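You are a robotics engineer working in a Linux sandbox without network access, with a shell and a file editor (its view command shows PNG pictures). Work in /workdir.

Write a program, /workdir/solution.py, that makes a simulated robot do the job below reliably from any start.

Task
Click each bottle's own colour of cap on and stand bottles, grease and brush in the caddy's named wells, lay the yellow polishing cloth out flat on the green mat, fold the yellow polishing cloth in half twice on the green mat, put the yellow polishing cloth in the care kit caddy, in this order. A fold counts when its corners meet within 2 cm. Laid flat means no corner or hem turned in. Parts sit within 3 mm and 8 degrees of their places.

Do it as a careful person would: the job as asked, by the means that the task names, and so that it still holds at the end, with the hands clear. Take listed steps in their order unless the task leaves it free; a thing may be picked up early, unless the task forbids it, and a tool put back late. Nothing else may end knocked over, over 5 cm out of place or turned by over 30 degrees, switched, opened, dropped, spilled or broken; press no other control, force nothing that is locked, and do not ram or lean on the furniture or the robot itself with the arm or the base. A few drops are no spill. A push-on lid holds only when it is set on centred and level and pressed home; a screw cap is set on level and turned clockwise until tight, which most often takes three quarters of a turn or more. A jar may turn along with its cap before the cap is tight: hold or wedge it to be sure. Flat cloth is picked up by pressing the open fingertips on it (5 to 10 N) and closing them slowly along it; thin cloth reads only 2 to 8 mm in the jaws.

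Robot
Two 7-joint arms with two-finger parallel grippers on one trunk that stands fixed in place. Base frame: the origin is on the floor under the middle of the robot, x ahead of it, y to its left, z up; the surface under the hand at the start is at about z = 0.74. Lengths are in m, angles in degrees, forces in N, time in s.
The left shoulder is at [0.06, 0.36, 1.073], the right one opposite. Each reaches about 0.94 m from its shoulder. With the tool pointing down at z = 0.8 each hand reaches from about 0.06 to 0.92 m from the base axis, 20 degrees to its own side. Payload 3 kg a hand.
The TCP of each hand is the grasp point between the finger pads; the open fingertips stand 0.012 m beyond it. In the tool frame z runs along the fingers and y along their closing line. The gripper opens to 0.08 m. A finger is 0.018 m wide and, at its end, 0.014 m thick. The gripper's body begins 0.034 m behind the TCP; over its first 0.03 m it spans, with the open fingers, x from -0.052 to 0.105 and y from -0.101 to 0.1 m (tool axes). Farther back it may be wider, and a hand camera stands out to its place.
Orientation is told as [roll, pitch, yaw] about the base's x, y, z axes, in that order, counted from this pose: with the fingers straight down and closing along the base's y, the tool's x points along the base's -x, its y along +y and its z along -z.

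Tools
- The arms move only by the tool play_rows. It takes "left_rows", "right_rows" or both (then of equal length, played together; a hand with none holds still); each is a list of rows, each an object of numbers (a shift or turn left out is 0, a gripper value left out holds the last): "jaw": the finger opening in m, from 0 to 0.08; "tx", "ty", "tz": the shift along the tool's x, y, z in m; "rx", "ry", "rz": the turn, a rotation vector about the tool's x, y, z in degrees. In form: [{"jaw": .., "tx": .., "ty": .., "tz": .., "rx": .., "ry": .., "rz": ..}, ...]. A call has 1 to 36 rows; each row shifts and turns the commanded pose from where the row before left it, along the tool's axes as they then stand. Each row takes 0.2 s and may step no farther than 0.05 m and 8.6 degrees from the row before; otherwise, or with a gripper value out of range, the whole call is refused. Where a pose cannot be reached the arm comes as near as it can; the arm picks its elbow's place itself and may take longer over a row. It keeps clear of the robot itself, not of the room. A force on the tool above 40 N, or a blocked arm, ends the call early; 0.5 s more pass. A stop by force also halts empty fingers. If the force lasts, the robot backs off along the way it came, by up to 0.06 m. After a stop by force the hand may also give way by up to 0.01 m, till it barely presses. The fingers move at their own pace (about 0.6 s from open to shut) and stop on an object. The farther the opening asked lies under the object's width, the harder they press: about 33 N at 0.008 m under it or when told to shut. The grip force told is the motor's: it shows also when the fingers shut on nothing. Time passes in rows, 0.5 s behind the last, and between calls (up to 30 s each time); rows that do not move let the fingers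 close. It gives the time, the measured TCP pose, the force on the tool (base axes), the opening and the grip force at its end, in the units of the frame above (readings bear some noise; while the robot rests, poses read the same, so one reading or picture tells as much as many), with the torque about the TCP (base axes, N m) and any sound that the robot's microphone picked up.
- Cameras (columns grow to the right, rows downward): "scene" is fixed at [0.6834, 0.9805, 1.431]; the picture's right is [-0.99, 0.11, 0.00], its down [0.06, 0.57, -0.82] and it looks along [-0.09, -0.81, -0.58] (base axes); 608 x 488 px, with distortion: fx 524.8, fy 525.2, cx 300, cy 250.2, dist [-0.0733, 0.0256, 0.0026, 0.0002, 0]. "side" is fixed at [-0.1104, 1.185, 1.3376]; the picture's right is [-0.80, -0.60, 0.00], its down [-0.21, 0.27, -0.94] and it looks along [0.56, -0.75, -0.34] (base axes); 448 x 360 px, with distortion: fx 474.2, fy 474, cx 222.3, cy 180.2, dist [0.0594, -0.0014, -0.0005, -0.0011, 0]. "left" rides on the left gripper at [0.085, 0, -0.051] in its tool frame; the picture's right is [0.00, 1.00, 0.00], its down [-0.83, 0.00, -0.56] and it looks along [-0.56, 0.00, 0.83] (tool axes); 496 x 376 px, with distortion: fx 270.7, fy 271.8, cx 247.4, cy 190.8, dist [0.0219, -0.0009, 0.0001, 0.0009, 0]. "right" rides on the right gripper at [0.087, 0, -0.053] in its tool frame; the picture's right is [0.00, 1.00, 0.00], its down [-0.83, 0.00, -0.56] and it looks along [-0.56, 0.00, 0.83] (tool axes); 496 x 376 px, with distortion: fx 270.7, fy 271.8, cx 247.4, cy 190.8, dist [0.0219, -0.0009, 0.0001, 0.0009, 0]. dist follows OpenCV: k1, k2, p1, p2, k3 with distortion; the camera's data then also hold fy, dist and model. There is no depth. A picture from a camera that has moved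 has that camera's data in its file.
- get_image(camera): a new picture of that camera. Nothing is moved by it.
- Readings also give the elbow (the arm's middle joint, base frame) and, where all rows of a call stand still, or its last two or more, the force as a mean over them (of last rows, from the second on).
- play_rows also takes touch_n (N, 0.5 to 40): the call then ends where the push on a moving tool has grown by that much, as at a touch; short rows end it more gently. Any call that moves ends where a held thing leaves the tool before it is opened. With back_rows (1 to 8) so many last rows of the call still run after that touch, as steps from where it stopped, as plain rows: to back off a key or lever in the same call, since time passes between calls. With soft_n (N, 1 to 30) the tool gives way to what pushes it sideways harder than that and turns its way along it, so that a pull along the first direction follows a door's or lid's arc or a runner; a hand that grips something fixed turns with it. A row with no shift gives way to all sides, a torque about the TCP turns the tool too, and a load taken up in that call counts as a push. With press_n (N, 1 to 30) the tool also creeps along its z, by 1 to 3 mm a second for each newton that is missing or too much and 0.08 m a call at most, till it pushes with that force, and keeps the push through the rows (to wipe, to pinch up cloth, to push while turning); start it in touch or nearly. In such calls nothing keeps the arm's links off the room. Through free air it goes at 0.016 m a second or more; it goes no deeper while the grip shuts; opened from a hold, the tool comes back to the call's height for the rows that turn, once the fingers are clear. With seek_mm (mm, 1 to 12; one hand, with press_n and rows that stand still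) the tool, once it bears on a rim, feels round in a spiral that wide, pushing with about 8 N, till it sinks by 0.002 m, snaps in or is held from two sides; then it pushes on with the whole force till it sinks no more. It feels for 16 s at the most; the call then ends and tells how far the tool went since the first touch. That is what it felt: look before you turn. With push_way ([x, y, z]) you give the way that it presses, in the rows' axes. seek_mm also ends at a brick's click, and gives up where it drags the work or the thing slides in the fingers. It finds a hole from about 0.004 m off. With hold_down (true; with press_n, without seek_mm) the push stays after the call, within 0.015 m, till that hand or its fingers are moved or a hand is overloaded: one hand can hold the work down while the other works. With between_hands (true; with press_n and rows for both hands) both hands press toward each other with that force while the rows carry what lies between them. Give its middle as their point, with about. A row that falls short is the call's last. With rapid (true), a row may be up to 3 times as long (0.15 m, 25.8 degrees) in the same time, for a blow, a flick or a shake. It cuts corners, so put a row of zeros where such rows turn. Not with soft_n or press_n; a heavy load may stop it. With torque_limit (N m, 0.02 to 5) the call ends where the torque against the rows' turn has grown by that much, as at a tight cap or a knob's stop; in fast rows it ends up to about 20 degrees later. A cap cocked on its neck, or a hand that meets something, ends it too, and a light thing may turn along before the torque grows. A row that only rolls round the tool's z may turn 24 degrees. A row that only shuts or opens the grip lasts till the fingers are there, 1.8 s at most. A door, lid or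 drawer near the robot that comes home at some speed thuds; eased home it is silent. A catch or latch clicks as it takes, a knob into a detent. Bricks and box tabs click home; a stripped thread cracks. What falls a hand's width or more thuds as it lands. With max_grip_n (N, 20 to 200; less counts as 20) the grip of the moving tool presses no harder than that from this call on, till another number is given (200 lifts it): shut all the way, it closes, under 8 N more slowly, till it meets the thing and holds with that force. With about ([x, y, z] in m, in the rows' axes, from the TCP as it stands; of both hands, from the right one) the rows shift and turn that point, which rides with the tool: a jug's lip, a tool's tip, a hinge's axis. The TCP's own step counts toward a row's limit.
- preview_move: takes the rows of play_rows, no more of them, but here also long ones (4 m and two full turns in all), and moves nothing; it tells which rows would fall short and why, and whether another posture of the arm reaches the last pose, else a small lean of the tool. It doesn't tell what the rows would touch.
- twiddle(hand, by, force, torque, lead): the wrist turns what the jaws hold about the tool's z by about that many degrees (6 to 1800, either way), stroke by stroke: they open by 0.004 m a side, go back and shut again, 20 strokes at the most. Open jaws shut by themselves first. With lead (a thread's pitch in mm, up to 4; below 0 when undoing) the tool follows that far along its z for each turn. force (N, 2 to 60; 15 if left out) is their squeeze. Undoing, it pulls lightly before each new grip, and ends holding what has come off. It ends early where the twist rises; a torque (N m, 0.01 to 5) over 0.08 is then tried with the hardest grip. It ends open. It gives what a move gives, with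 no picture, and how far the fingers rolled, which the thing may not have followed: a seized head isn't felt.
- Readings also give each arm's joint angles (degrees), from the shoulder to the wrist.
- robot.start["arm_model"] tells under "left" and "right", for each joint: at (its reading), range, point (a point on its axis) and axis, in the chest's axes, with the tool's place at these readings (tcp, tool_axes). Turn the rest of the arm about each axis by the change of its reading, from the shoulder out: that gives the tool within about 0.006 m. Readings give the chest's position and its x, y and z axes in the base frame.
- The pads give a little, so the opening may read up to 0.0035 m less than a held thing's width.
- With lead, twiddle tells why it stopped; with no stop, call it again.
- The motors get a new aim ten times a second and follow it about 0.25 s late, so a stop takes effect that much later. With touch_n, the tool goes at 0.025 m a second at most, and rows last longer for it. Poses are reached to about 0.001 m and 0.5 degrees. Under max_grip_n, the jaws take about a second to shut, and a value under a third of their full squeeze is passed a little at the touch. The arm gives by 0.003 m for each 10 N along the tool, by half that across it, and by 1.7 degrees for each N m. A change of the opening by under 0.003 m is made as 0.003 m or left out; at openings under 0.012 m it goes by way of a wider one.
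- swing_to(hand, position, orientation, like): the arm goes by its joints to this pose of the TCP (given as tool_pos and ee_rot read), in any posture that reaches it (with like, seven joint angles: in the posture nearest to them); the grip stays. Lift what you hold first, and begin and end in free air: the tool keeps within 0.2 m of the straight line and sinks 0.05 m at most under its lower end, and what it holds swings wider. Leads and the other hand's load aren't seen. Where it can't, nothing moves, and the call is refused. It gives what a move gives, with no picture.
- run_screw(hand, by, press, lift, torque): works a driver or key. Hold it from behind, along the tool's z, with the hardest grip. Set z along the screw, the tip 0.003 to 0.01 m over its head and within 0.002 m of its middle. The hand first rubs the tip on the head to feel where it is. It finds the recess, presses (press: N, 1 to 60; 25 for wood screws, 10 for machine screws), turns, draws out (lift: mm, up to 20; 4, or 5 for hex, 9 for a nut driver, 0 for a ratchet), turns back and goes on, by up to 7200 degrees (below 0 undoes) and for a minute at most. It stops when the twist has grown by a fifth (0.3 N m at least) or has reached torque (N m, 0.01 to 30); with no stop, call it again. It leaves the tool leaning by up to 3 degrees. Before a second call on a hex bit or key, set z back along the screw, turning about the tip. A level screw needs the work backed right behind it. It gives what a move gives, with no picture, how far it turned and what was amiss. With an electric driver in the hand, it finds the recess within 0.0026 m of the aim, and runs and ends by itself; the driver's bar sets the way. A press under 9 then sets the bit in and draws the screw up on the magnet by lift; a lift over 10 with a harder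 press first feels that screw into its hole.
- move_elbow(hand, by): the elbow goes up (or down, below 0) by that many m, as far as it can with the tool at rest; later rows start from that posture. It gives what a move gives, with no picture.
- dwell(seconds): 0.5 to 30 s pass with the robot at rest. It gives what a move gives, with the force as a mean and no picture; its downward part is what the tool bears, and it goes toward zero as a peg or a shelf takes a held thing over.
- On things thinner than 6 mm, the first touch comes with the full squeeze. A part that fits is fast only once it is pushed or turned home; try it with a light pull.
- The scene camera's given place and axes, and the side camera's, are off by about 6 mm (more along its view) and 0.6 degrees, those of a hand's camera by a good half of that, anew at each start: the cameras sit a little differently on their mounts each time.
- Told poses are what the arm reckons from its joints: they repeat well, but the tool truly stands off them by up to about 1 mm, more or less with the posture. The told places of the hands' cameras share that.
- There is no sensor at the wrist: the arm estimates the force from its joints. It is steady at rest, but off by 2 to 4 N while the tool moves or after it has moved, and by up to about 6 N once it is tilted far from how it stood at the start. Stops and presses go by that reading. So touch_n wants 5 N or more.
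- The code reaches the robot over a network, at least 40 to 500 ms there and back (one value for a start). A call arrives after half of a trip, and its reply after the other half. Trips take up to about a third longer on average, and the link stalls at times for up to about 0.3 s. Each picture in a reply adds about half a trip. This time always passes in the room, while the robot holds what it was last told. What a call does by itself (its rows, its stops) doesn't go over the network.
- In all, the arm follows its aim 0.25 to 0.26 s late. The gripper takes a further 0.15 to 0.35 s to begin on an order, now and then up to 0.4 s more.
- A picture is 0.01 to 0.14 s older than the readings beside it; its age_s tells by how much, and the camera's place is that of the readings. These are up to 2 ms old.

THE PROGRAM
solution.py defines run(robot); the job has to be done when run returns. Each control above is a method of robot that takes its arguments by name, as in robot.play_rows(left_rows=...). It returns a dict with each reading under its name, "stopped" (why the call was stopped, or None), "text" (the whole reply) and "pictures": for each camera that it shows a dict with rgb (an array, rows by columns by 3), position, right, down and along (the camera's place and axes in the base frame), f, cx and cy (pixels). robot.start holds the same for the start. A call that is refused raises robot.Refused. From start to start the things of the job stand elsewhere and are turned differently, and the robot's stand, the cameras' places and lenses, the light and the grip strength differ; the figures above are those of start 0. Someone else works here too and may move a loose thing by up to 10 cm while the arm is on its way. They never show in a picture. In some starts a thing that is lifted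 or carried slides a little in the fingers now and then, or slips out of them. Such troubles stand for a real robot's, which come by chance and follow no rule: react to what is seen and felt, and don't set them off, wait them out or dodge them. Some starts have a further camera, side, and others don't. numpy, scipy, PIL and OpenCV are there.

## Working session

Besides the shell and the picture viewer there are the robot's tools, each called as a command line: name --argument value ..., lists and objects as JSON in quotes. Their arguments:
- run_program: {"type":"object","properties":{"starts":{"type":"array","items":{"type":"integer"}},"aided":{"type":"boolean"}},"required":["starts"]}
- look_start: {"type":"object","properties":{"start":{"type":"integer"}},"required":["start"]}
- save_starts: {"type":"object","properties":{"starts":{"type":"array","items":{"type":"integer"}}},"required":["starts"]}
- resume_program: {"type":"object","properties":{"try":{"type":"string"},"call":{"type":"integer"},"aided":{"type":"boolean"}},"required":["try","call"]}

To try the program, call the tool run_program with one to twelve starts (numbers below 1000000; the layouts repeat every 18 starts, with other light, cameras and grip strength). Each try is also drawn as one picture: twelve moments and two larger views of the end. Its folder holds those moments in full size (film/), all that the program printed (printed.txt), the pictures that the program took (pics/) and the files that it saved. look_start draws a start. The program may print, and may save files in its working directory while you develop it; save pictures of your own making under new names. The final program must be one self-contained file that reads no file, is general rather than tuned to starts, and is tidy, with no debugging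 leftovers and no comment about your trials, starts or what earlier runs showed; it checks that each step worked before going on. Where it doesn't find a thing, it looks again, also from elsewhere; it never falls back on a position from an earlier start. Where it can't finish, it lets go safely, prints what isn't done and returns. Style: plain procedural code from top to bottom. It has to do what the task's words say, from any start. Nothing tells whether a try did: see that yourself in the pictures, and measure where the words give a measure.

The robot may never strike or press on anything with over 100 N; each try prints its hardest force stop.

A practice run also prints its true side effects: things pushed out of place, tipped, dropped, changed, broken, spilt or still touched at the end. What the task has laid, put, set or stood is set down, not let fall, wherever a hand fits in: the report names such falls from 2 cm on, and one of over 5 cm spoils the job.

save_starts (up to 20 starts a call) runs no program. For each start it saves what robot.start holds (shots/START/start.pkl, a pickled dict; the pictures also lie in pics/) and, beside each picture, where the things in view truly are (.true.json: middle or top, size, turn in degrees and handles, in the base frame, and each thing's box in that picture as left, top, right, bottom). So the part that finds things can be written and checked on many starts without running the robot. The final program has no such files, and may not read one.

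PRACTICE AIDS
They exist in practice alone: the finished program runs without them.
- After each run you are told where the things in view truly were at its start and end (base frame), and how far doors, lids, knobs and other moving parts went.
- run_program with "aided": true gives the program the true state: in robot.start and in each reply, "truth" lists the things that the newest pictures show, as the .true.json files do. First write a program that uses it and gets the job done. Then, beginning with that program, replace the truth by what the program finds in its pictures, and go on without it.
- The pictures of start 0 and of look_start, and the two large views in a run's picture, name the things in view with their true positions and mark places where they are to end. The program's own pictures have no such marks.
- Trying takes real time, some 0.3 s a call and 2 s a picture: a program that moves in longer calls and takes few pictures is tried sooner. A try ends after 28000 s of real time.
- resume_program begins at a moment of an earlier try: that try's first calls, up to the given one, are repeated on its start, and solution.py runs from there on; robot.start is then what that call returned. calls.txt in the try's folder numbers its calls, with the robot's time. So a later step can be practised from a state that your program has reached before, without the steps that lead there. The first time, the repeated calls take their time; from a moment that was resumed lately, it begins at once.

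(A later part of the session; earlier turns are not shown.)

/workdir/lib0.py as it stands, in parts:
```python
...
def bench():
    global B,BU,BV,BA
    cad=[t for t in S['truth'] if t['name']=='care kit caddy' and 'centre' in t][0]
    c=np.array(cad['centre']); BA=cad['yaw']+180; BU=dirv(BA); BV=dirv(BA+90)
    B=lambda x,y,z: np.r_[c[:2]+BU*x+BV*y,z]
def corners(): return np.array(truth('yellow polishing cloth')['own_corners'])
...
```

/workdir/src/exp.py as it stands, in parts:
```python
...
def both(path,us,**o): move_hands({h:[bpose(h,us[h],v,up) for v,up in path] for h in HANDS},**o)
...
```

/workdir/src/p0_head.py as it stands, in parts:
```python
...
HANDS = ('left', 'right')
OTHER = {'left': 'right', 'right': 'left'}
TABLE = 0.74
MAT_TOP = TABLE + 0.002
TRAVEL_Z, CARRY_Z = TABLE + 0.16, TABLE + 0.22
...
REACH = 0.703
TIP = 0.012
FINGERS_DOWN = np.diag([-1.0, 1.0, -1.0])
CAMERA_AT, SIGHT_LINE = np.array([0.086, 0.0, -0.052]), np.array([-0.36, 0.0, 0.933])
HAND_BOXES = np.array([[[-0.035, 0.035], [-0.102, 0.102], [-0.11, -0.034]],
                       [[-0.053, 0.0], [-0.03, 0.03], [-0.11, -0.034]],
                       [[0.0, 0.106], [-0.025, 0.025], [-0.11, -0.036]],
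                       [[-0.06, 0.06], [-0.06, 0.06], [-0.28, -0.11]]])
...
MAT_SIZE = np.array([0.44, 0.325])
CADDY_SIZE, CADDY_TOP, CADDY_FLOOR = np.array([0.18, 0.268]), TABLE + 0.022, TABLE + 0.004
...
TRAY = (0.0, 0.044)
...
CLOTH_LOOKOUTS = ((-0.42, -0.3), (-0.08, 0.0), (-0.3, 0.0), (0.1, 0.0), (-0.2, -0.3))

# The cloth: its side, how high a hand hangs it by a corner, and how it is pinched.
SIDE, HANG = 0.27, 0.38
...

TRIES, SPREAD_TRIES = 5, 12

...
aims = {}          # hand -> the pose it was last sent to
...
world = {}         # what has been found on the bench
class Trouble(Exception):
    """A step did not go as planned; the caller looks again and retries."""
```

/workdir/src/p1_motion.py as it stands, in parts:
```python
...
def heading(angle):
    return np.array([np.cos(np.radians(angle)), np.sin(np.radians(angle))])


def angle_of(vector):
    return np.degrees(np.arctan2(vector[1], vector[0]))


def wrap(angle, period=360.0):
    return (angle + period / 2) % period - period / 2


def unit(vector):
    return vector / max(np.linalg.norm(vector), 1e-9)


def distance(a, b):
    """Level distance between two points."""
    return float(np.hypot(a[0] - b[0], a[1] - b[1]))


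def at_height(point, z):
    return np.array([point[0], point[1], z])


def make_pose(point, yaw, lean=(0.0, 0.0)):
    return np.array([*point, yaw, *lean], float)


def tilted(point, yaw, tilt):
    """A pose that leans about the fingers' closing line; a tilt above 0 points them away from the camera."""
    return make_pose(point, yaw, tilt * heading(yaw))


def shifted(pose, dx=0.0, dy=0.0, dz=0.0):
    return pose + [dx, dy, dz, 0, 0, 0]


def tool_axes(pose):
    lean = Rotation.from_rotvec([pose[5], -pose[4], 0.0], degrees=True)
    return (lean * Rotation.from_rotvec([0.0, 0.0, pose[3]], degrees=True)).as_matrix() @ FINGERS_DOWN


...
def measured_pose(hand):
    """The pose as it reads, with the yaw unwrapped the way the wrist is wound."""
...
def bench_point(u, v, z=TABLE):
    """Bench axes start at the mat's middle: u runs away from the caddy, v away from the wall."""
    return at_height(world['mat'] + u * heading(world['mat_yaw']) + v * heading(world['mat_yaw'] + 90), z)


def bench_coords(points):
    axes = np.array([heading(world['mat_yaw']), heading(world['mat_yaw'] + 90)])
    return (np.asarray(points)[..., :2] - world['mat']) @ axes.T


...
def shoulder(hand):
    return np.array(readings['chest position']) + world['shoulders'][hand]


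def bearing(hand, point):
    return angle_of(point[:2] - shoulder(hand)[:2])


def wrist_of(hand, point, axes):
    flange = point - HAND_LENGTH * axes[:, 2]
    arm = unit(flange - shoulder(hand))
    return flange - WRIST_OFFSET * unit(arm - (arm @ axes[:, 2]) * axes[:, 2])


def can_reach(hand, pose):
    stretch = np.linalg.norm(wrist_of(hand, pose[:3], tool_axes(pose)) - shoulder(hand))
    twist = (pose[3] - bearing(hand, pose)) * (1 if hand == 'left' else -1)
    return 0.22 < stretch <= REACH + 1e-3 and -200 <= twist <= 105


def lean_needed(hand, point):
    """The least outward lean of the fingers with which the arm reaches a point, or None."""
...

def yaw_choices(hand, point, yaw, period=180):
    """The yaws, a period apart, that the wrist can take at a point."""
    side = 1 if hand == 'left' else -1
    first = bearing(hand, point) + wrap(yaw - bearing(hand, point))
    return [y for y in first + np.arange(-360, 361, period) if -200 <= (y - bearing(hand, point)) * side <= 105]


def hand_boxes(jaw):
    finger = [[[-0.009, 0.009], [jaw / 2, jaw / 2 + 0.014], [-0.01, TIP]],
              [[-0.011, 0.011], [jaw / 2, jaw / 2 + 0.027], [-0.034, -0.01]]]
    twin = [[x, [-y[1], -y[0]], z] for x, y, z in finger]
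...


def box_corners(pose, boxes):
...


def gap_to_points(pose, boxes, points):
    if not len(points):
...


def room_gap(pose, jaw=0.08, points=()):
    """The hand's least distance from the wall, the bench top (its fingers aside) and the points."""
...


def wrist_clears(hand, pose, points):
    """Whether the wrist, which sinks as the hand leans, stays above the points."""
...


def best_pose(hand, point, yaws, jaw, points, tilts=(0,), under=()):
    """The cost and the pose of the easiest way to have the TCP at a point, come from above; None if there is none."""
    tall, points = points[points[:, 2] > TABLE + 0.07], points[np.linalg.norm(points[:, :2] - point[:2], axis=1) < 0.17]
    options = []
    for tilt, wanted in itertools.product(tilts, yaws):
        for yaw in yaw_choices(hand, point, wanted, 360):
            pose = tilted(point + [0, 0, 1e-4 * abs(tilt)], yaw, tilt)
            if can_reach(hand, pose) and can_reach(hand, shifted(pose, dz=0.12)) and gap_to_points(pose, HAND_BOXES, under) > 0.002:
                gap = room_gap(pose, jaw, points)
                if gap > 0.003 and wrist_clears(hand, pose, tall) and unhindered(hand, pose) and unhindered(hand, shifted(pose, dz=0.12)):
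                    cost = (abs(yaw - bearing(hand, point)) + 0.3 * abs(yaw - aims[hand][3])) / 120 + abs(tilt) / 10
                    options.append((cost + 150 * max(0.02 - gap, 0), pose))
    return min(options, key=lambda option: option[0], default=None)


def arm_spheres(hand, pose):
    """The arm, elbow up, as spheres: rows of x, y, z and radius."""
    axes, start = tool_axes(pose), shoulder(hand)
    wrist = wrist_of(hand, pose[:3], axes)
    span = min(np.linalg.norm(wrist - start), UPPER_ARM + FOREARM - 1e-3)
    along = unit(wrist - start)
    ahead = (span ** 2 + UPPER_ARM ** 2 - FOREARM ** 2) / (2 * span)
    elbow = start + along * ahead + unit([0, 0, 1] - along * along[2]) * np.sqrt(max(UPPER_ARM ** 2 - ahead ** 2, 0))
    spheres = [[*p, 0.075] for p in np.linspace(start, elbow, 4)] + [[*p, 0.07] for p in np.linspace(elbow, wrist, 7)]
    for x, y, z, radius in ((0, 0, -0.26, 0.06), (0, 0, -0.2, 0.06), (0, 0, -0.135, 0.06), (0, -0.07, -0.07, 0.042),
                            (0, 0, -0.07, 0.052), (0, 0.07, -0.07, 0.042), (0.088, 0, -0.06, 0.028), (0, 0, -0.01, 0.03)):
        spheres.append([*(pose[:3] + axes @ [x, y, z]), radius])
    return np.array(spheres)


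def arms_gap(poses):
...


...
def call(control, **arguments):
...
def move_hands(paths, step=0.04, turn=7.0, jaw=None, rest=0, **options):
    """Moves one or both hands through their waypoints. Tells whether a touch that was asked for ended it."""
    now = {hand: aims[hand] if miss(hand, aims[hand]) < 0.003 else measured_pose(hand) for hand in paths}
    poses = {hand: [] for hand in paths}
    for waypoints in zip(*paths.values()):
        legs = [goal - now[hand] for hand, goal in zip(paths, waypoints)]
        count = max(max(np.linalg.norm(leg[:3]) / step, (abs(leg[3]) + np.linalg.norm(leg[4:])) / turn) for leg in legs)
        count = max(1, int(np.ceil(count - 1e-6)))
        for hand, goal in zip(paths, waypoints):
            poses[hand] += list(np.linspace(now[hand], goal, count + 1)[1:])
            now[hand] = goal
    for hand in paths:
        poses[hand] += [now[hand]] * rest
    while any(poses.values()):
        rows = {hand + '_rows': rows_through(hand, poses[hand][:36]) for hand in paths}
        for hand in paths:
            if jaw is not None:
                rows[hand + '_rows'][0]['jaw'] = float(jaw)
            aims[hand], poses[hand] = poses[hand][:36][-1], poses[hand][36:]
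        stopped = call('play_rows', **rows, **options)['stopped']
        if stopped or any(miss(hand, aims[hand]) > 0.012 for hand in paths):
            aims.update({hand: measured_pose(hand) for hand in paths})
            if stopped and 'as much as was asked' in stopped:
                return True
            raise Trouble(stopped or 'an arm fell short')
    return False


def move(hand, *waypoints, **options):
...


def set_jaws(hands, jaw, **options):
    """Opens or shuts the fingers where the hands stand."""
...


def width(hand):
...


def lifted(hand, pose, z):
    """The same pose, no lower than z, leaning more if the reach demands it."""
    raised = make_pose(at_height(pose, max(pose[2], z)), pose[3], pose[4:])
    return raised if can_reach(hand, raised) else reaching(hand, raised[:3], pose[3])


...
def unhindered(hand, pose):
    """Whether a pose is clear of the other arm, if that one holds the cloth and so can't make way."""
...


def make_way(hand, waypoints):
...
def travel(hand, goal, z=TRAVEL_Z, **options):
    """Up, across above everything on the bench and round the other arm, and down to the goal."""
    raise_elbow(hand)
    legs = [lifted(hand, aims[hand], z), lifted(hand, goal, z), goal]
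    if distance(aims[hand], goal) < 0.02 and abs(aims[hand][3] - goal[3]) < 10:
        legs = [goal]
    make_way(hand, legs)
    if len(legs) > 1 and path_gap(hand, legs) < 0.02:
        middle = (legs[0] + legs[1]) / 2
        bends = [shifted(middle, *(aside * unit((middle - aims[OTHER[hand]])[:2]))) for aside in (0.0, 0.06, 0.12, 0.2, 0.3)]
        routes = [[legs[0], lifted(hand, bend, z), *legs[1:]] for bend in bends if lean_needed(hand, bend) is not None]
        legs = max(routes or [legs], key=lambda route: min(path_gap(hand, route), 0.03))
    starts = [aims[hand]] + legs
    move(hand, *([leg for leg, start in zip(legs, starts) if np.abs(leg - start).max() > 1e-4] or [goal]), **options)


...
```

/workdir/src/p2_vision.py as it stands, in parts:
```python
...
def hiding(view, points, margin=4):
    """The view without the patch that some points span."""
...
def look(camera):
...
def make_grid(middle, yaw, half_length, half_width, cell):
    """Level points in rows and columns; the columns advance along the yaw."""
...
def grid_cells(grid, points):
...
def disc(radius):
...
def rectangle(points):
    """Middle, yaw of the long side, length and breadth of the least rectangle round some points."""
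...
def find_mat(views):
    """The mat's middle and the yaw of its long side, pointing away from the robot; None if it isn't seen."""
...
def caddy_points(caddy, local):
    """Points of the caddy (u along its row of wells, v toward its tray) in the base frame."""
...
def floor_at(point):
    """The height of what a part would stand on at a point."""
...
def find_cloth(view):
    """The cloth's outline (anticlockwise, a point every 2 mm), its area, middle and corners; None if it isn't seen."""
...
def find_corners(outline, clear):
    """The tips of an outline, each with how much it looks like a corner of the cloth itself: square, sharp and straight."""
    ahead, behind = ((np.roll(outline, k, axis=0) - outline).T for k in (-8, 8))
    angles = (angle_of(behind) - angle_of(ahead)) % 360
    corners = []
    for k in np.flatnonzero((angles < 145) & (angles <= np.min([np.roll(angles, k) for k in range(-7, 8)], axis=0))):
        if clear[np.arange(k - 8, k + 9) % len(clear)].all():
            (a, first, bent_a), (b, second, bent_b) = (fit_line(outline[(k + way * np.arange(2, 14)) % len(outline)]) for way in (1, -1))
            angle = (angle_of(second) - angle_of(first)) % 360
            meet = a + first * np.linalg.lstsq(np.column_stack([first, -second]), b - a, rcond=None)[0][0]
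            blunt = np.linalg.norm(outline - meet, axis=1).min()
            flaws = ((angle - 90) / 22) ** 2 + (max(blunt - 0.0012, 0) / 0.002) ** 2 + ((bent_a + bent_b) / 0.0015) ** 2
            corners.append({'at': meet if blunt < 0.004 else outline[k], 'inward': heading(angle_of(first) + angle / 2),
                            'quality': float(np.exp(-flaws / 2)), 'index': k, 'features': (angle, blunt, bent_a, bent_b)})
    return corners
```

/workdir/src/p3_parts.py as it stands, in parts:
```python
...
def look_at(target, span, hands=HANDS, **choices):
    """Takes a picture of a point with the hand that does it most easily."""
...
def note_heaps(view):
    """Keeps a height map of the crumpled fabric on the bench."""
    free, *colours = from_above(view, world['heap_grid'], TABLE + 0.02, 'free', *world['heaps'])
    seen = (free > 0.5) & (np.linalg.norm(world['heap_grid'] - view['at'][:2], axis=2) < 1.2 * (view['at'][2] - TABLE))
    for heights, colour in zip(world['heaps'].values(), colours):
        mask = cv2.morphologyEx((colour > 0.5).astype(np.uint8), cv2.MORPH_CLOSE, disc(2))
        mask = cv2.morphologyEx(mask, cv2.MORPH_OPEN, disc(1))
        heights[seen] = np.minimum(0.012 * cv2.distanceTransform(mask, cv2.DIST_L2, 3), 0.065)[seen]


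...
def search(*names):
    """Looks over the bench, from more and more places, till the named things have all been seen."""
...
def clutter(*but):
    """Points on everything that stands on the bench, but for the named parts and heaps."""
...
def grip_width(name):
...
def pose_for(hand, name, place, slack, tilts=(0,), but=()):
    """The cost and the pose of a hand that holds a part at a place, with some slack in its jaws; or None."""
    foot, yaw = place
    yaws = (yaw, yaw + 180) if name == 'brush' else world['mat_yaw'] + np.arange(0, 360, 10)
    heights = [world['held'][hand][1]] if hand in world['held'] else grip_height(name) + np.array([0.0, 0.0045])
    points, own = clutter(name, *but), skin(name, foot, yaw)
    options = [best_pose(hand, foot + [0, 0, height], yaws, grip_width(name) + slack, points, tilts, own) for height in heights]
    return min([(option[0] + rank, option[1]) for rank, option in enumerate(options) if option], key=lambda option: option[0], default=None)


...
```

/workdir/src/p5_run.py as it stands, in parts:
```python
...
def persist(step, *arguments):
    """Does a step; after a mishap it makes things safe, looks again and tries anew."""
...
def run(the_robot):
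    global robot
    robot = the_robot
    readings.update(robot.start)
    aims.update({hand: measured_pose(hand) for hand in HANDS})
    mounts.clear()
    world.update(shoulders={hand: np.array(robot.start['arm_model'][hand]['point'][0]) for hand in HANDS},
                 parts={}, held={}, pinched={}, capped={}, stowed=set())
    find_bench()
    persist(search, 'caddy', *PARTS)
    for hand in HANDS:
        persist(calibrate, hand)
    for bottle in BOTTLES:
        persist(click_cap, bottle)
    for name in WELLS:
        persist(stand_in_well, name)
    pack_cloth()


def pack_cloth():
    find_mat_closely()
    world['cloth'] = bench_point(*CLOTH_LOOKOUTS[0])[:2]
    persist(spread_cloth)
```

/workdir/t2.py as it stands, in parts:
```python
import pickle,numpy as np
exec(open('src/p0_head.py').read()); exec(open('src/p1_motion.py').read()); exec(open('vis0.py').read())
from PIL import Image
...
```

```bash
cd /workdir && cp -r src src_bak1 && python3 - <<'E'
p='src/p0_head.py'; s=open(p).read()
a=s.index("# The cloth: its side"); b=s.index("TRIES, SPREAD_TRIES")
s=s[:a]+'''# The cloth: its side, how high a hand hangs it by a corner, and what one and two layers of it read in the jaws.
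SIDE, HANG = 0.27, 0.38
PINCH_JAW, PINCH_PRESS = 0.042, 8
LEAST_WIDTH = {1: 0.001, 2: 0.0029}
# The ways of two hands (how far along, how high) that lay it out about 0, and that lay its lower half from 0 on.
LAY_PATH = np.array([(-0.165, 0.3), (-0.105, 0.225), (0.1, 0.035), (0.125, TIP + 0.004)])
FOLD_PATH = np.array([(-0.045, 0.305), (0.005, 0.26), (0.16, 0.135)])

'''+s[b:]
s=s.replace("np.array([-0.36, 0.0, 0.933])","np.array([-0.42, 0.0, 0.907])")
open(p,'w').write(s)

p='src/p1_motion.py'; s=open(p).read()
s=s.replace('''    lean = Rotation.from_rotvec([pose[5], -pose[4], 0.0], degrees=True)
    return (lean * Rotation.from_rotvec([0.0, 0.0, pose[3]], degrees=True)).as_matrix() @ FINGERS_DOWN
''','''    lean, turn = (cv2.Rodrigues(np.radians(vector))[0] for vector in ([pose[5], -pose[4], 0.0], [0.0, 0.0, pose[3]]))
    return lean @ turn @ FINGERS_DOWN
''')
a=s.index("def can_reach"); b=s.index("def yaw_choices")
s=s[:a]+'''def stretch(hand, pose):
    return np.linalg.norm(wrist_of(hand, pose[:3], tool_axes(pose)) - shoulder(hand))


def can_reach(hand, pose):
    twist = (pose[3] - bearing(hand, pose)) * (1 if hand == 'left' else -1)
    return 0.22 < stretch(hand, pose) <= REACH + 1e-3 and -200 <= twist <= 105


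def reaching(hand, point, yaw, lean=(0.0, 0.0)):
    """A pose at a point that leans farther outward, if the reach demands it."""
    for extra in range(47):
        pose = make_pose(point, yaw, lean + extra * heading(bearing(hand, point)))
        if stretch(hand, pose) <= REACH:
            break
    return pose


def in_reach(hand, point):
    return stretch(hand, make_pose(point, 0, 45 * heading(bearing(hand, point)))) <= REACH


'''+s[b:]
a=s.index("def best_pose"); b=s.index("def arm_spheres")
s=s[:a]+'''def poses_at(hand, point, yaws, jaw, points, tilts=(0,), under=()):
    """The ways to have the TCP at a point, come from above, each as its cost and its pose."""
    tall, points = points[points[:, 2] > TABLE + 0.07], points[np.linalg.norm(points[:, :2] - point[:2], axis=1) < 0.17]
    options = []
    for tilt, wanted in itertools.product(tilts, yaws):
        for yaw in yaw_choices(hand, point, wanted, 360):
            pose = tilted(point + [0, 0, 1e-4 * abs(tilt)], yaw, tilt)
            if can_reach(hand, pose) and can_reach(hand, shifted(pose, dz=0.12)) and gap_to_points(pose, HAND_BOXES, under) > 0.002:
                gap = room_gap(pose, jaw, points)
                if gap > 0.003 and wrist_clears(hand, pose, tall) and unhindered(hand, pose) and unhindered(hand, shifted(pose, dz=0.12)):
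                    cost = (abs(yaw - bearing(hand, point)) + 0.3 * abs(yaw - aims[hand][3])) / 120 + abs(tilt) / 10
                    options.append((cost + 150 * max(0.02 - gap, 0), pose))
    return options


def cheapest(options):
    """Of some tuples that begin with a cost, the one that costs least; None if there is none."""
    return min((option for option in options if option and np.isfinite(option[0])), key=lambda option: option[0], default=None)


'''+s[b:]
s=s.replace('''    raised = make_pose(at_height(pose, max(pose[2], z)), pose[3], pose[4:])
    return raised if can_reach(hand, raised) else reaching(hand, raised[:3], pose[3])
''','''    return reaching(hand, at_height(pose, max(pose[2], z)), pose[3], pose[4:])
''')
s=s.replace("if lean_needed(hand, bend) is not None]","if in_reach(hand, bend[:3])]")
open(p,'w').write(s)

p='src/p3_parts.py'; s=open(p).read()
s=s.replace('''    options = [best_pose(hand, foot + [0, 0, height], yaws, grip_width(name) + slack, points, tilts, own) for height in heights]
    return min([(option[0] + rank, option[1]) for rank, option in enumerate(options) if option], key=lambda option: option[0], default=None)
''','''    return cheapest((cost + rank, pose) for rank, height in enumerate(heights)
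                    for cost, pose in poses_at(hand, foot + [0, 0, height], yaws, grip_width(name) + slack, points, tilts, own))
''')
s=s.replace("    return min(options, key=lambda option: option[0], default=None)\n\n\ndef look_at","    return cheapest(options)\n\n\ndef look_at")
open(p,'w').write(s)

p='src/p2_vision.py'; s=open(p).read()
s=s.replace("'quality': float(np.exp(-flaws / 2)), 'index': k, 'features': (angle, blunt, bent_a, bent_b)})","'quality': float(np.exp(-flaws / 2))})")
s+='''

def tip_of(outline, near, outward, reach):
    """The point of an outline, within a reach of some place, that lies farthest in a direction; None if there is none."""
    points = outline[np.linalg.norm(outline - near, axis=1) < reach]
    return points[(points @ outward).argmax()] if len(points) else None


def box_tips(cloth):
    """The four corners, anticlockwise, of a cloth that is roughly a rectangle; the first two share a short side."""
    middle, yaw, _, _ = rectangle(cloth['outline'])
    return [{'at': tip_of(cloth['outline'], middle, heading(angle), 1.0), 'inward': -heading(angle)} for angle in yaw + np.arange(-45, 270, 90)]
'''
open(p,'w').write(s)
E
cat > src/p4_cloth.py <<'E'


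# ---------------------------------------------------------------- pinching the cloth

def weak_hand():
    """The hand that reaches less of the mat."""
    return max(HANDS, key=lambda hand: distance(world['mat'], shoulder(hand)))


def strong_hand():
    return OTHER[weak_hand()]


def holding_spot():
    """Where the weak hand can hold the cloth without barring the other arm's way to the mat."""
    side = np.sign(bench_coords(shoulder(weak_hand()))[1] - bench_coords(shoulder(strong_hand()))[1])
    return bench_point(-0.24, 0.115 * side)[:2]


def see_cloth(span=0.4):
    """Looks at the whole cloth with a free hand's camera, from farther and from elsewhere if need be."""
    hands = [hand for hand in HANDS if hand not in world['pinched']]
    for count, place in enumerate([None] * 3 + [place for lookout in CLOTH_LOOKOUTS for place in (lookout, None)]):
        try:
            view = look_at(bench_point(*place) if place else at_height(world['cloth'], TABLE), span + 0.04 * (count % 3), hands)
        except Trouble as trouble:
            print(f'Could not look for the cloth from one place: {trouble}.')
            continue
        note_heaps(view)
        for hand in world['pinched']:
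            view = hiding(view, box_corners(aims[hand], hand_boxes(0.0)))
        cloth = find_cloth(view)
        if cloth and cloth['area'] > 0.006:
            world['cloth'] = cloth['middle']
            if cloth['whole'] or world['pinched']:
                return cloth
    raise Trouble('the cloth is not to be seen')


def brushing(places, height):
    """How deep the ends of a hand's body would dip into the T-shirt at some places, with the TCP at a height over the bench."""
    heights = cv2.dilate(world['heaps']['orange'], disc(2))
    cells = np.clip(np.round(grid_cells(world['heap_grid'], places)).astype(int), 0, np.array(heights.shape[::-1]) - 1)
    return np.maximum(heights[cells[..., 1], cells[..., 0]] - height - 0.03, 0)


def pinch_options(hand, corner, closing, slack, depth=0.0):
    """The costs and poses of a hand that pinches a corner, closing along a way or within some slack of it."""
    if distance(corner['at'], shoulder(hand)) > 0.9:
        return []
    points, inward, options = clutter('yellow', 'orange'), angle_of(corner['inward']), []
    for turn in range(-slack, slack + 1, 15):
        askew = wrap(closing + turn - inward, 180)
        way = heading(inward + askew)
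        point = corner['at'] + 0.0105 * heading(inward - 0.6 * np.clip(askew, -45, 45)) + depth * way
        cost = abs(turn) / 20 + max(abs(askew) - 50, 0) / 10 + 40 * brushing(point + np.outer([-0.1, 0.1], way), TIP).max()
        options += [(cost + more, pose) for more, pose in poses_at(
            hand, at_height(point, floor_at(point) + TIP), closing + turn + np.array([-90, 90]), PINCH_JAW, points, range(-30, 31, 6))]
    return options


def pair_options(left, right, slack, depth=0.0):
    """The cost and the poses of both hands pinching a corner each, their pads along the hem between them; or None."""
    closing = angle_of(right['at'] - left['at']) + 90
    options = [sorted(pinch_options(hand, corner, closing, slack, depth), key=lambda option: option[0])[:16]
               for hand, corner in zip(HANDS, (left, right))]
    return cheapest((a[0] + b[0] + crowding(poses), poses) for a, b in itertools.product(*options) for poses in [{'left': a[1], 'right': b[1]}])


def crowding(poses):
    gap = arms_gap(poses)
    return 200 * max(0.045 - gap, 0) if gap > 0.02 else np.inf


def pinch(poses, corners, layers=1):
    """Brings one or both hands over their corners, looks again where those lie, presses on them and shuts the fingers."""
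    starts = {}
    for hand in sorted(poses, key=lambda hand: hand != weak_hand()):
        pose, corner = poses[hand], corners[hand]
        above = shifted(pose, dz=0.1)
        aside = shifted(above, *0.07 * unit((pose - aims[OTHER[hand]])[:2]))
        travel(hand, aside if world['pinched'] and can_reach(hand, aside) else above, jaw=PINCH_JAW)
        world['pinched'].add(hand)
        move(hand, above)
        cloth = find_cloth(look(hand))
        if cloth is None or np.linalg.norm(cloth['outline'] - corner['at'], axis=1).min() > 0.02:
            raise Trouble('the cloth is not where it was seen')
        tip = tip_of(cloth['outline'], corner['at'], -corner['inward'], 0.025)
        if distance(tip, corner['at']) < 0.015:
            pose = shifted(pose, *(tip - corner['at']))
        starts[hand] = shifted(pose, *-0.012 * tool_axes(pose)[:, 2])
    move_hands({hand: [shifted(pose, dz=0.03), pose] for hand, pose in starts.items()}, step=0.015)
    stopped = call('play_rows', **{hand + '_rows': [{}] * 7 + [{'jaw': 0.0}, {}] for hand in poses}, press_n=PINCH_PRESS, max_grip_n=20)['stopped']
    aims.update({hand: measured_pose(hand) for hand in poses})
    if stopped:
        raise Trouble(stopped)
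    check_pinches(poses)
    move_hands({hand: [shifted(aims[hand], dz=0.04)] for hand in poses}, step=0.02, rest=1)
    check_pinches(poses, layers)


def check_pinches(hands=HANDS, layers=1):
    if any(width(hand) < LEAST_WIDTH[layers] for hand in hands):
        raise Trouble('the fingers do not hold the cloth')


def release(*hands):
    """Opens the fingers and draws the hands up from the cloth."""
    set_jaws(hands, 0.03)
    move_hands({hand: [shifted(aims[hand], dz=0.04), lifted(hand, shifted(aims[hand], dz=0.04), TRAVEL_Z)] for hand in hands}, step=0.02)
    world['pinched'] -= set(hands)


def put_cloth_down():
    """After a mishap: lowers what still hangs from the hands on to the bench and lets go of it."""
    holders = [hand for hand in world['pinched'] if LEAST_WIDTH[1] <= width(hand) < 0.02]
    if len(holders) == 1 and aims[holders[0]][2] > MAT_TOP + 0.1:
        for hand in world['pinched'] - set(holders):
            release(hand)
        lay_by_one(holders[0], heading(aims[holders[0]][3] + 90))
    if holders:
        move_hands({hand: [reaching(hand, at_height(aims[hand], min(aims[hand][2], floor_at(aims[hand][:2]) + 0.025)), aims[hand][3], aims[hand][4:])]
                    for hand in holders}, step=0.015)
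    if world['pinched']:
        release(*world['pinched'])


# ---------------------------------------------------------------- laying the cloth

def lay_by_one(hand, inward):
    """Hangs the cloth from one hand and lays it out, trailing it toward the weak hand's holding spot."""
    end = holding_spot()
    spots = make_grid(bench_point(-0.02, 0.0), world['mat_yaw'], 0.2, 0.11, 0.01).reshape(-1, 2)
    start = max((spot for spot in spots if in_reach(hand, at_height(spot, MAT_TOP + HANG))),
                key=lambda spot: min(distance(spot, end), 0.42) - 0.3 * abs(bench_coords(spot)[1]))
    run, way = distance(start, end), unit(end - start)
    wanted = aims[hand][3] + angle_of(-way) - angle_of(inward)
    yaw = min(yaw_choices(hand, end, wanted), key=lambda choice: abs(wrap(choice - wanted)) + 0.01 * abs(choice - aims[hand][3]))
    high = MAT_TOP + HANG + 0.05
    before = start - 0.04 * heading(bearing(hand, start))
    there = [reaching(hand, at_height(aims[hand], high), aims[hand][3]), reaching(hand, at_height(before, high), yaw)]
    down = [reaching(hand, at_height(start + along * way, MAT_TOP + up), yaw)
            for along, up in ((0.0, HANG), (0.06, HANG - 0.045), (run, max(HANG - 0.03 - run, TIP + 0.006)))]
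    make_way(hand, there + down)
    move(hand, *there, step=0.025, rest=2)
    check_pinches([hand])
    move(hand, *down, step=0.02)
    world['cloth'] = end - 0.17 * way
    check_pinches([hand])


def station(sweep, along, up):
    """The poses of both hands at one place of a sweep.

    A sweep has a base point and a way to go, the line from the left hand to the right one and their span,
    and for each hand a grip: its yaw off that line, and how far its fingers lean toward the other hand.
    """
    middle, line = sweep['base'] + along * heading(sweep['way']), heading(sweep['line'])
    return {hand: reaching(hand, at_height(middle + side * sweep['span'] / 2 * line, MAT_TOP + up),
                           sweep['line'] + sweep[hand][0], -side * sweep[hand][1] * line) for hand, side in zip(HANDS, (-1, 1))}


def sweep_now():
    """The sweep on which the hands stand."""
    line = angle_of(aims['right'] - aims['left'])
    line = wrap(line + 90) - 90
    return {'base': (aims['left'] + aims['right'])[:2] / 2, 'way': 0.0, 'line': line, 'span': distance(aims['left'], aims['right']),
            **{hand: np.array([aims[hand][3] - line, -side * aims[hand][4:] @ heading(line)]) for hand, side in zip(HANDS, (-1, 1))}}


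def sweep_sketches(span, places, ground, strictness, toward):
    """For each line and way, the cost and the sweep with the base that suits the arms and the mat best."""
    bases = make_grid(bench_point(-0.08, 0.0), world['mat_yaw'], 0.15, 0.15, 0.006).reshape(-1, 2)
    natural = angle_of(sum(heading(bearing(hand, bench_point(-0.1, 0.0))) for hand in HANDS)) - 90
    for line, side in itertools.product(natural + wrap(world['mat_yaw'] + np.arange(0, 360, 10) - natural), (90, -90)):
        way, across = heading(line + side), heading(line)
        patch = bases[:, None] + [along * way + aside * (span / 2 + 0.01) * across for along in ground for aside in (-1, 1)]
        costs = strictness * np.maximum(np.abs(bench_coords(patch)) + 0.006 - MAT_SIZE / 2, 0).max(axis=(1, 2))
        for hand, aside in zip(HANDS, (-1, 1)):
            spots = bases[:, None] + np.outer(places[:, 0], way) + aside * span / 2 * across
            far = np.linalg.norm(spots - shoulder(hand)[:2], axis=2).max(axis=1)
            costs += far + 25 * np.maximum(far - 0.79, 0) + 1000 * np.maximum(far - 0.885, 0)
            costs += 40 * np.maximum(*(brushing(spots + end * way, places[:, 1]).max(axis=1) for end in (-0.1, 0.1)))
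            if toward is not None and hand == weak_hand():
                costs += 15 * np.linalg.norm(spots[:, -1] - toward, axis=1)
        if abs(line - natural) < 80:
            yield costs.min(), {'base': bases[costs.argmin()], 'way': line + side, 'line': line, 'span': span}


def plan_sweep(span, places, ground, strictness=300, toward=None):
    """The sweep on which the arms best pass some places (along, up), with a stretch of its way lying on the mat."""
    points, now, plans = clutter('yellow', 'orange'), sweep_now() if world['pinched'] else None, []
    for cost, sketch in sorted(sweep_sketches(span, places, ground, strictness, toward), key=lambda sketch: sketch[0])[:14]:
        grips = []
        for hand in HANDS:
            options = []
            for grip in itertools.product(range(-360, 541, 180), (0, 6, 12, 18, 24)):
                poses = [station({**sketch, 'left': grip, 'right': grip}, *place)[hand] for place in places] \
                    if -230 < (sketch['line'] + grip[0] - bearing(hand, sketch['base'])) * (1 if hand == 'left' else -1) < 135 else []
                if poses and all(can_reach(hand, pose) and room_gap(pose, 0.03, points) > 0.002 and wrist_clears(hand, pose, points) for pose in poses):
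                    change = np.abs(grip - now[hand]) @ [1 / 50, 1 / 8] if now else grip[1] / 20
                    options.append((change + max(np.linalg.norm(pose[4:]) for pose in poses) / 20, np.array(grip, float), poses))
            grips.append(options)
        for left, right in itertools.product(*grips):
            strain = max(crowding({'left': a, 'right': b}) for a, b in zip(left[2], right[2]))
            turn = abs(sketch['line'] - now['line']) / 60 if now else 0
            plans.append((cost + left[0] + right[0] + strain + turn, {**sketch, 'left': left[1], 'right': right[1]}))
    if not cheapest(plans):
        raise Trouble('the arms have no way to lay the cloth')
    return cheapest(plans)[1]


def follow(stations, **options):
    move_hands({hand: [poses[hand] for poses in stations] for hand in HANDS}, **options)
    check_pinches()


def hang_taut(sweep, place):
    """Hangs the cloth from both hands at a place of a sweep and draws it taut. Gives the sweep with the span that this allows."""
    now, strong = sweep_now(), strong_hand()
    outward = heading(sweep['line']) * (1 if strong == 'right' else -1)

    def widened(span):
        return {**sweep, 'span': span, 'base': sweep['base'] + (span - sweep['span']) / 2 * outward}

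    start = widened(min(now['span'], sweep['span']) - 0.003)
    goal = {**start, 'base': start['base'] + place[0] * heading(sweep['way']), 'way': 0.0}
    stations = [station({key: now[key] + share * (goal[key] - now[key]) for key in now}, 0.0, up * place[1])
                for share, up in ((0.1, 0.4), (0.25, 0.7), (0.45, 0.95), (0.6, 1.0), (0.8, 1.0), (1.0, 1.0))]
    follow(stations, step=0.025, rest=4)
    move(strong, station(widened(sweep['span'] + 0.035), *place)[strong], step=0.003, touch_n=5)
    check_pinches()
    return widened(sweep_now()['span'] - 0.01)


def lay_by_two(adjacent):
    """Hangs the cloth from both hands and lays it out. Tells whether they seem to hold the two ends of a hem."""
    path = LAY_PATH if adjacent else LAY_PATH * [0.8, 0.9]
    if adjacent:
        sweep = plan_sweep(SIDE - 0.015, path[[0, -1]], (-SIDE / 2, SIDE / 2))
    else:
        sweep = plan_sweep(SIDE + 0.04, path[[0, -1]], (-0.11, 0.11), 30, holding_spot())
    sweep = hang_taut(sweep, path[0])
    follow([station(sweep, *place) for place in path], step=0.015)
    world['cloth'] = sweep['base']
    world['leading'] = [aims[hand][:2] for hand in HANDS]
    return SIDE - 0.05 < sweep['span'] < SIDE


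# ---------------------------------------------------------------- spreading the cloth

def lies_flat(cloth):
    """Whether the cloth is a full square with four sharp corners, all of it on the mat."""
    tips = [tip['at'] for tip in box_tips(cloth)]
    sharp = all(any(corner['quality'] > 0.4 and distance(corner['at'], tip) < 0.008 for corner in cloth['corners']) for tip in tips)
    full = all(abs(distance(a, b) - SIDE) < 0.012 for a, b in zip(tips, tips[1:] + tips[:1])) and cloth['area'] > 0.95 * SIDE ** 2
    return sharp and full and (np.abs(bench_coords(cloth['outline'])) < MAT_SIZE / 2 + 0.005).all()


def take_both_corners(cloth):
    """Lays the cloth out by two corners that look as if they share a hem. Tells whether there were any."""
    options = []
    for left, right in itertools.permutations([corner for corner in cloth['corners'] if corner['quality'] > 0.35], 2):
        span = distance(left['at'], right['at'])
        option = 0.2 < span < SIDE + 0.012 and pair_options(left, right, 45)
        if option:
            used = sum(distance(corner['at'], place) < 0.05 for corner in (left, right) for place in world['leading'])
            options.append((option[0] / 4 + 2 * used - 3 * (left['quality'] + right['quality']), option[1], {'left': left, 'right': right}))
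    if options:
        pinch(*cheapest(options)[1:])
        lay_by_two(True)
        release(*HANDS)
    return bool(options)


def take_one_corner(cloth):
    """Takes the likeliest corner, with the weak hand if it can, and lays the cloth out by it."""
    best = cheapest((cost / 8 - 3 * corner['quality'] + (hand != weak_hand()), hand, pose, corner)
                    for corner in cloth['corners'] for hand in HANDS
                    for cost, pose in pinch_options(hand, corner, angle_of(corner['inward']), 75, 0.008 * (corner['quality'] < 0.3)))
    if best is None:
        raise Trouble('no hand can get at the cloth')
    _, hand, pose, corner = best
    pinch({hand: pose}, {hand: corner})
    lay_by_one(hand, corner['inward'])
    world['leading'] = []
    if hand != weak_hand() or corner['quality'] < 0.3:
        release(hand)


def take_second_corner(cloth):
    """While the weak hand holds a corner, takes the next corner, or else the hem near the far one, and lays the cloth out by both."""
    hand, held, outline = strong_hand(), aims[weak_hand()], cloth['outline']
    options = []
    for corner in cloth['corners']:
        span = np.linalg.norm(at_height(corner['at'], MAT_TOP) - held[:3])
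        if corner['quality'] > 0.3 and 0.19 < span < SIDE + 0.005:
            options += [(cost / 8 - 2 - 3 * corner['quality'] + 10 * abs(span - SIDE), pose, corner, True)
                        for cost, pose in pinch_options(hand, corner, angle_of(corner['at'] - held[:2]) + 90, 90)]
    tip = int(np.linalg.norm(outline - held[:2], axis=1).argmax())
    for steps in (-40, 40, -28, 28):
        behind, at, ahead = outline[(tip + steps + np.array([-5, 0, 5])) % len(outline)]
        hem = {'at': at, 'inward': heading(angle_of(ahead - behind) + 90)}
        off_diagonal = abs((at - held[:2]) @ heading(angle_of(outline[tip] - held[:2]) + 90))
        options += [(cost / 8 - 20 * off_diagonal, pose, hem, False) for cost, pose in pinch_options(hand, hem, angle_of(hem['inward']), 45)]
    if not options:
        raise Trouble('the other hand cannot get at the cloth')
    _, pose, corner, adjacent = cheapest(options)
    pinch({hand: pose}, {hand: corner})
    release(*(HANDS if lay_by_two(adjacent) and adjacent else [hand]))


def spread_cloth():
    for _ in range(SPREAD_TRIES):
        cloth = see_cloth()
        if world['pinched']:
            take_second_corner(cloth)
        elif lies_flat(cloth):
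            return
        elif not take_both_corners(cloth):
            take_one_corner(cloth)
    raise Trouble('the cloth does not lie flat')


# ---------------------------------------------------------------- folding and stowing the cloth

def lower_corner(hand, sweep, along):
    """Where the corner of the cloth's lower half lies under a hand that stands some way along a sweep."""
    way, outward = heading(sweep['way']), heading(sweep['line']) * (1 if hand == 'right' else -1)
    cloth = find_cloth(look(hand))
    lying = cloth['outline'][(cloth['outline'] - sweep['base']) @ way < along - 0.01] if cloth else np.zeros((0, 2))
    tip = tip_of(lying, sweep['base'] + sweep['span'] / 2 * outward, outward - way, 0.08)
    if tip is None:
        raise Trouble("the cloth's lower half is not where it was laid")
    return tip


def fold(layers):
    """Hangs the cloth by one side, lays its lower half on the mat, and then lays the upper half back over it."""
    tips = box_tips(see_cloth())
    sides = [(tips[k], tips[(k + 1) % 4]) for k in range(0, 4, layers)]
    best = cheapest((*option, {'left': left, 'right': right}) for side in sides for left, right in (side, side[::-1])
                    for option in [pair_options(left, right, 0, 0.015 * (layers - 1))] if option)
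    if best is None:
        raise Trouble('the hands cannot get at a side of the cloth')
    pinch(*best[1:], layers)
    sweep = hang_taut(plan_sweep(SIDE / layers - 0.018, np.array([*FOLD_PATH[[0, -1]], (0.0, 0.02)]), (-0.02, 0.14)), FOLD_PATH[0])
    follow([station(sweep, *place) for place in (*FOLD_PATH, (0.135, 0.125), (0.08, 0.07))], step=0.012)
    for along, up in ((0.08, 0.07), (0.04, 0.045)):
        follow([station(sweep, along, up)], step=0.012)
        left, right = (lower_corner(hand, sweep, along) for hand in HANDS)
    turn = wrap(angle_of(right - left) - sweep['line'])
    sweep = {**sweep, 'base': (left + right) / 2, 'way': sweep['way'] + turn, 'line': sweep['line'] + turn}
    follow([station(sweep, 0.015, 0.033), station(sweep, 0.003, TIP + 0.003 + 0.003 * layers)], step=0.008)
    release(*HANDS)
    world['cloth'], world['spine'] = sweep['base'] + SIDE / 4 * heading(sweep['way']), sweep['way']


def turn_strip():
    """Presses the open fingers on the once folded cloth and slides it to where both hands can take a short side."""
    hand, cloth = strong_hand(), see_cloth()
    sweep = plan_sweep(SIDE / 2 - 0.018, np.array([*FOLD_PATH[[0, -1]], (0.0, TIP)]), (-0.02, SIDE - 0.02))
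    here, along, _, _ = rectangle(cloth['outline'])
    there, points = sweep['base'] + (SIDE / 2 - 0.02) * heading(sweep['way']), clutter('yellow', 'orange')
    starts, ends = (poses_at(hand, at_height(place, MAT_TOP + TIP), [yaw - 90, yaw + 90], 0.08, points)
                    for place, yaw in ((here, along), (there, sweep['way'])))
    best = cheapest((a[0] + b[0] + abs(a[1][3] - b[1][3]) / 20, a[1], b[1]) for a, b in itertools.product(starts, ends))
    if best is None:
        raise Trouble('no hand can turn the cloth')
    _, start, end = best
    make_way(hand, [start, end])
    travel(hand, shifted(start, dz=0.05), jaw=0.08)
    move(hand, shifted(start, dz=0.01), step=0.015)
    call('play_rows', **{hand + '_rows': [{}] * 7}, press_n=7)
    aims[hand] = measured_pose(hand)
    move(hand, make_pose(at_height(end, aims[hand][2]), end[3]), step=0.006, turn=4, press_n=7)
    move(hand, shifted(end, dz=0.06), step=0.02)
    world['cloth'] = there


def stow_cloth():
    """Takes the folded cloth by its last fold and lays it in the caddy's tray."""
    hand = strong_hand()
    search('caddy')
    cloth = see_cloth(0.3)
    middle, yaw, _, _ = rectangle(cloth['outline'])
    outward = heading(world['spine'] + wrap(yaw - world['spine'], 90))
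    offsets = cloth['outline'] - middle
    edge = (offsets[np.abs(offsets @ [-outward[1], outward[0]]) < 0.015] @ outward).max()
    spine = {'at': middle + edge * outward, 'inward': -outward}
    best = cheapest(pinch_options(hand, spine, angle_of(outward), 0, 0.005))
    if best is None:
        raise Trouble('the hand cannot get at the folded cloth')
    pinch({hand: best[1]}, {hand: spine}, 2)
    tray, points, lays = caddy_points(world['caddy'], TRAY), clutter('yellow'), []
    for way in world['caddy'][2] + np.arange(0, 360, 90):
        for yaw in yaw_choices(hand, tray, aims[hand][3] + way - angle_of(outward), 360):
            path = [reaching(hand, at_height(tray + along * heading(way), CADDY_FLOOR + up), yaw) for along, up in STOW_PATH]
            gap = min(room_gap(pose, 0.03, points[points[:, 2] > CADDY_TOP]) for pose in path)
            lays.append((abs(yaw - aims[hand][3]) / 100 + 200 * max(0.03 - gap, 0) if gap > 0.003 else np.inf, path))
    if not cheapest(lays):
        raise Trouble('the hand has no way into the tray')
    path = cheapest(lays)[1]
    make_way(hand, path)
    move(hand, lifted(hand, aims[hand], path[0][2]), path[0], step=0.015, turn=5, rest=3)
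    check_pinches([hand], 2)
    move(hand, *path[1:], step=0.012)
    release(hand)
    world['cloth'] = tray


def find_mat_closely():
    """Corrects the mat's place from a hand camera's view of all of it."""
    mat = find_mat([look_at(bench_point(-0.03, 0.0), 0.42)])
    if mat and distance(mat[0], world['mat']) < 0.04:
        world['mat'], world['mat_yaw'] = mat
E
python3 - <<'E'
p='/workdir/src/p0_head.py'; s=open(p).read()
s=s.replace("FOLD_PATH = np.array([(-0.045, 0.305), (0.005, 0.26), (0.16, 0.135)])\n","FOLD_PATH = np.array([(-0.045, 0.305), (0.005, 0.26), (0.16, 0.135)])\nSTOW_PATH = ((-0.06, 0.2), (-0.06, 0.15), (0.04, 0.05), (0.055, 0.03))\n"); open(p,'w').write(s)
p='/workdir/src/p5_run.py'; s=open(p).read()
s=s.replace("pinched={}, capped={}","pinched=set(), leading=[], capped={}")
s=s.replace("    persist(spread_cloth)","    persist(spread_cloth)\n    persist(fold, 1)\n    persist(turn_strip)\n    persist(fold, 2)\n    persist(stow_cloth)\n    see_cloth(0.3)")
open(p,'w').write(s)
E
cat t22.py | head -40; cat dry.py | head -70
```

```text
from dry import *
for n,s in STANDS.items():
    setup(s); print('==',n,weak_hand()); t0=time.time()
    try:
        world['cloth']=bench_point(-0.42,-0.3)[:2]
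        CL[0]=polygon([(-0.424,-0.441),(-0.36,-0.36),(-0.369,-0.22),(-0.414,-0.199),(-0.479,-0.278)])
        take_one_corner(see_cloth()); print('  laid',show('left'),show('right'),list(world['pinched']))
        if not world['pinched']:
            CL[0]=polygon([(-0.24,0.115),(-0.13,-0.06),(0.08,-0.05),(-0.03,0.1)]); take_one_corner(see_cloth()); print('  laid',show('left'),show('right'),list(world['pinched']))
        a=bench_coords(aims[weak_hand()]); m=bench_coords(world['cloth']); d=unit(m-a); e=np.array([-d[1],d[0]])
        CL[0]=polygon([a,a+0.26*d-0.07*e,a+0.35*d,a+0.26*d+0.07*e]); STRETCH[0]=0.31
        for c in CL[0]['corners']: c['quality']*=0.2
        take_second_corner(see_cloth()); print('  two',show('left'),show('right'),list(world['pinched']))
        a=bench_coords(aims[weak_hand()]); b=bench_coords(aims[OTHER[weak_hand()]]); d=unit(b-a); e=unit(bench_coords(world['cloth'])-(a+b)/2)
        P=[a,a+0.21*d+0.15*e,a+0.31*d+0.01*e]
        CL[0]=polygon(P if d[0]*e[1]-d[1]*e[0]<0 else P[::-1]); STRETCH[0]=0.24
        take_second_corner(see_cloth()); print('  two',show('left'),show('right'),list(world['pinched']))
        CL[0]=polygon([(-0.208,-0.13),(0.052,-0.13),(0.052,0.1),(0.02,0.13),(-0.208,0.13)])
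        pair=best_pair(see_cloth()); print('  pair',{h:bench_coords(p[1]['at']).round(2) for h,p in (pair or {}).items()})
        for h in (weak_hand(),OTHER[weak_hand()]): pinch(h,*pair[h])
        lay_by_two(); print('  two',show('left'),show('right'))
    except Trouble as e: print('  TROUBLE',e)
    print('  time',round(time.time()-t0,1))
# kinematic dry run
from off import *
G=load(*all_parts()); globals().update(G)
def setup(s):
    st=pickle.load(open(f'shots/{s}/start.pkl','rb')); readings.update(st); world.clear(); T=start_truth(s)+start_truth(s+18)
    world.update(shoulders={hand: np.array(st['arm_model'][hand]['point'][0]) for hand in HANDS},parts={}, held={}, pinched={}, capped={'oil':1,'wash':1}, stowed=set(WELLS))
    G['measured']=measured; G['width']=width; aims.update({hand: measured_pose(hand) for hand in HANDS}); mounts.clear(); G['hiding']=hiding
    class R: start=st
    G['robot']=R; find_bench()
    for c in('left','right'): note_heaps(prepared(st['pictures'][c],c))
    t=[t for t in T if t['name']=='care kit caddy' and 'centre' in t][0]; world['caddy']=np.r_[t['centre'][:2],t['yaw']+180]
    t=[t for t in T if t['name']=='green mat'][0]; world['mat']=np.array(t['top'][:2]); world['mat_yaw']=t['yaw']-90
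    for n in WELLS: world['parts'][n]=well_place(n)
    world['heaps']['yellow'][:]=0
    G.update(measured=lambda h:(aims[h][:3],tool_axes(aims[h])),width=lambda h:0.002,hiding=lambda v,*a:v); return T
STRETCH=[0.24]; VERB=[0]
def fake_move(paths,step=0.04,turn=7.0,jaw=None,rest=0,**o):
    import traceback
    pts=clutter('yellow'); now=dict(aims); worst=[1,1,0]
    if o.get('touch_n')==6 and len(world['pinched'])==2 and len(paths)==1:
        h=list(paths)[0]; g=paths[h][-1]; p=aims[OTHER[h]][:2]+STRETCH[0]*unit((g-aims[OTHER[h]])[:2]); paths={h:[reaching(h,at_height(p,g[2]),g[3])]}
    elif o.get('touch_n')==5:
        paths={h:[make_pose(at_height(p[-1],max(p[-1][2],0.756)),p[-1][3],p[-1][4:])] for h,p in paths.items()}
    for wp in zip(*paths.values()):
        for f in np.linspace(0,1,8)[1:]:
            P=dict(now); P.update({h:now[h]+f*(g-now[h]) for h,g in zip(paths,wp)})
            worst[0]=min(worst[0],arms_gap(P))
            for h in paths:
                worst[1]=min(worst[1],room_gap(P[h],0.03,pts))
                worst[2]=max(worst[2],np.linalg.norm(wrist_of(h,P[h][:3],tool_axes(P[h]))-shoulder(h))-REACH)
        now.update(zip(paths,wp))
    aims.update(now); who=[f.name for f in traceback.extract_stack()[-5:-1] if f.name not in('move','<module>')]
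    if worst[0]<0.012 or worst[1]<0.002 or worst[2]>0.006 or VERB[0]: print('    ',who[-2:],list(paths),'arms %.3f room %.3f over %.3f'%tuple(worst), *( [show(h) for h in paths] ))
    return 'touch_n' in o
def show(h): p=aims[h]; return '%s(%.3f,%.3f,%.3f y%.0f l%.0f)'%(h[0],*bench_coords(p),p[2],p[3]-world['mat_yaw'],np.linalg.norm(p[4:]))
def polygon(uv):
    P=np.array([bench_point(*p)[:2] for p in uv]); out=np.concatenate([np.linspace(a,b,max(2,round(distance(a,b)/0.002)),endpoint=False) for a,b in zip(P,np.roll(P,-1,0))])
    return {'outline':out,'whole':True,'area':cv2.contourArea(P.astype(np.float32)),'corners':find_corners(out,np.ones(len(out),bool)),'middle':P.mean(0)}
CL=[None]
G.update(move_hands=fake_move,set_jaws=lambda *a,**k:None,width=lambda h:0.002,raise_elbow=lambda h:None,look=lambda h:None,find_cloth=lambda v:CL[0],note_heaps=lambda v:None,hiding=lambda v,*a:v,
         miss=lambda h,p:np.abs(aims[h]-p).max(),measured=lambda h:(aims[h][:3],tool_axes(aims[h])))
STANDS={'A':4,'B':1,'C':7,'D':8,'E':13}
```

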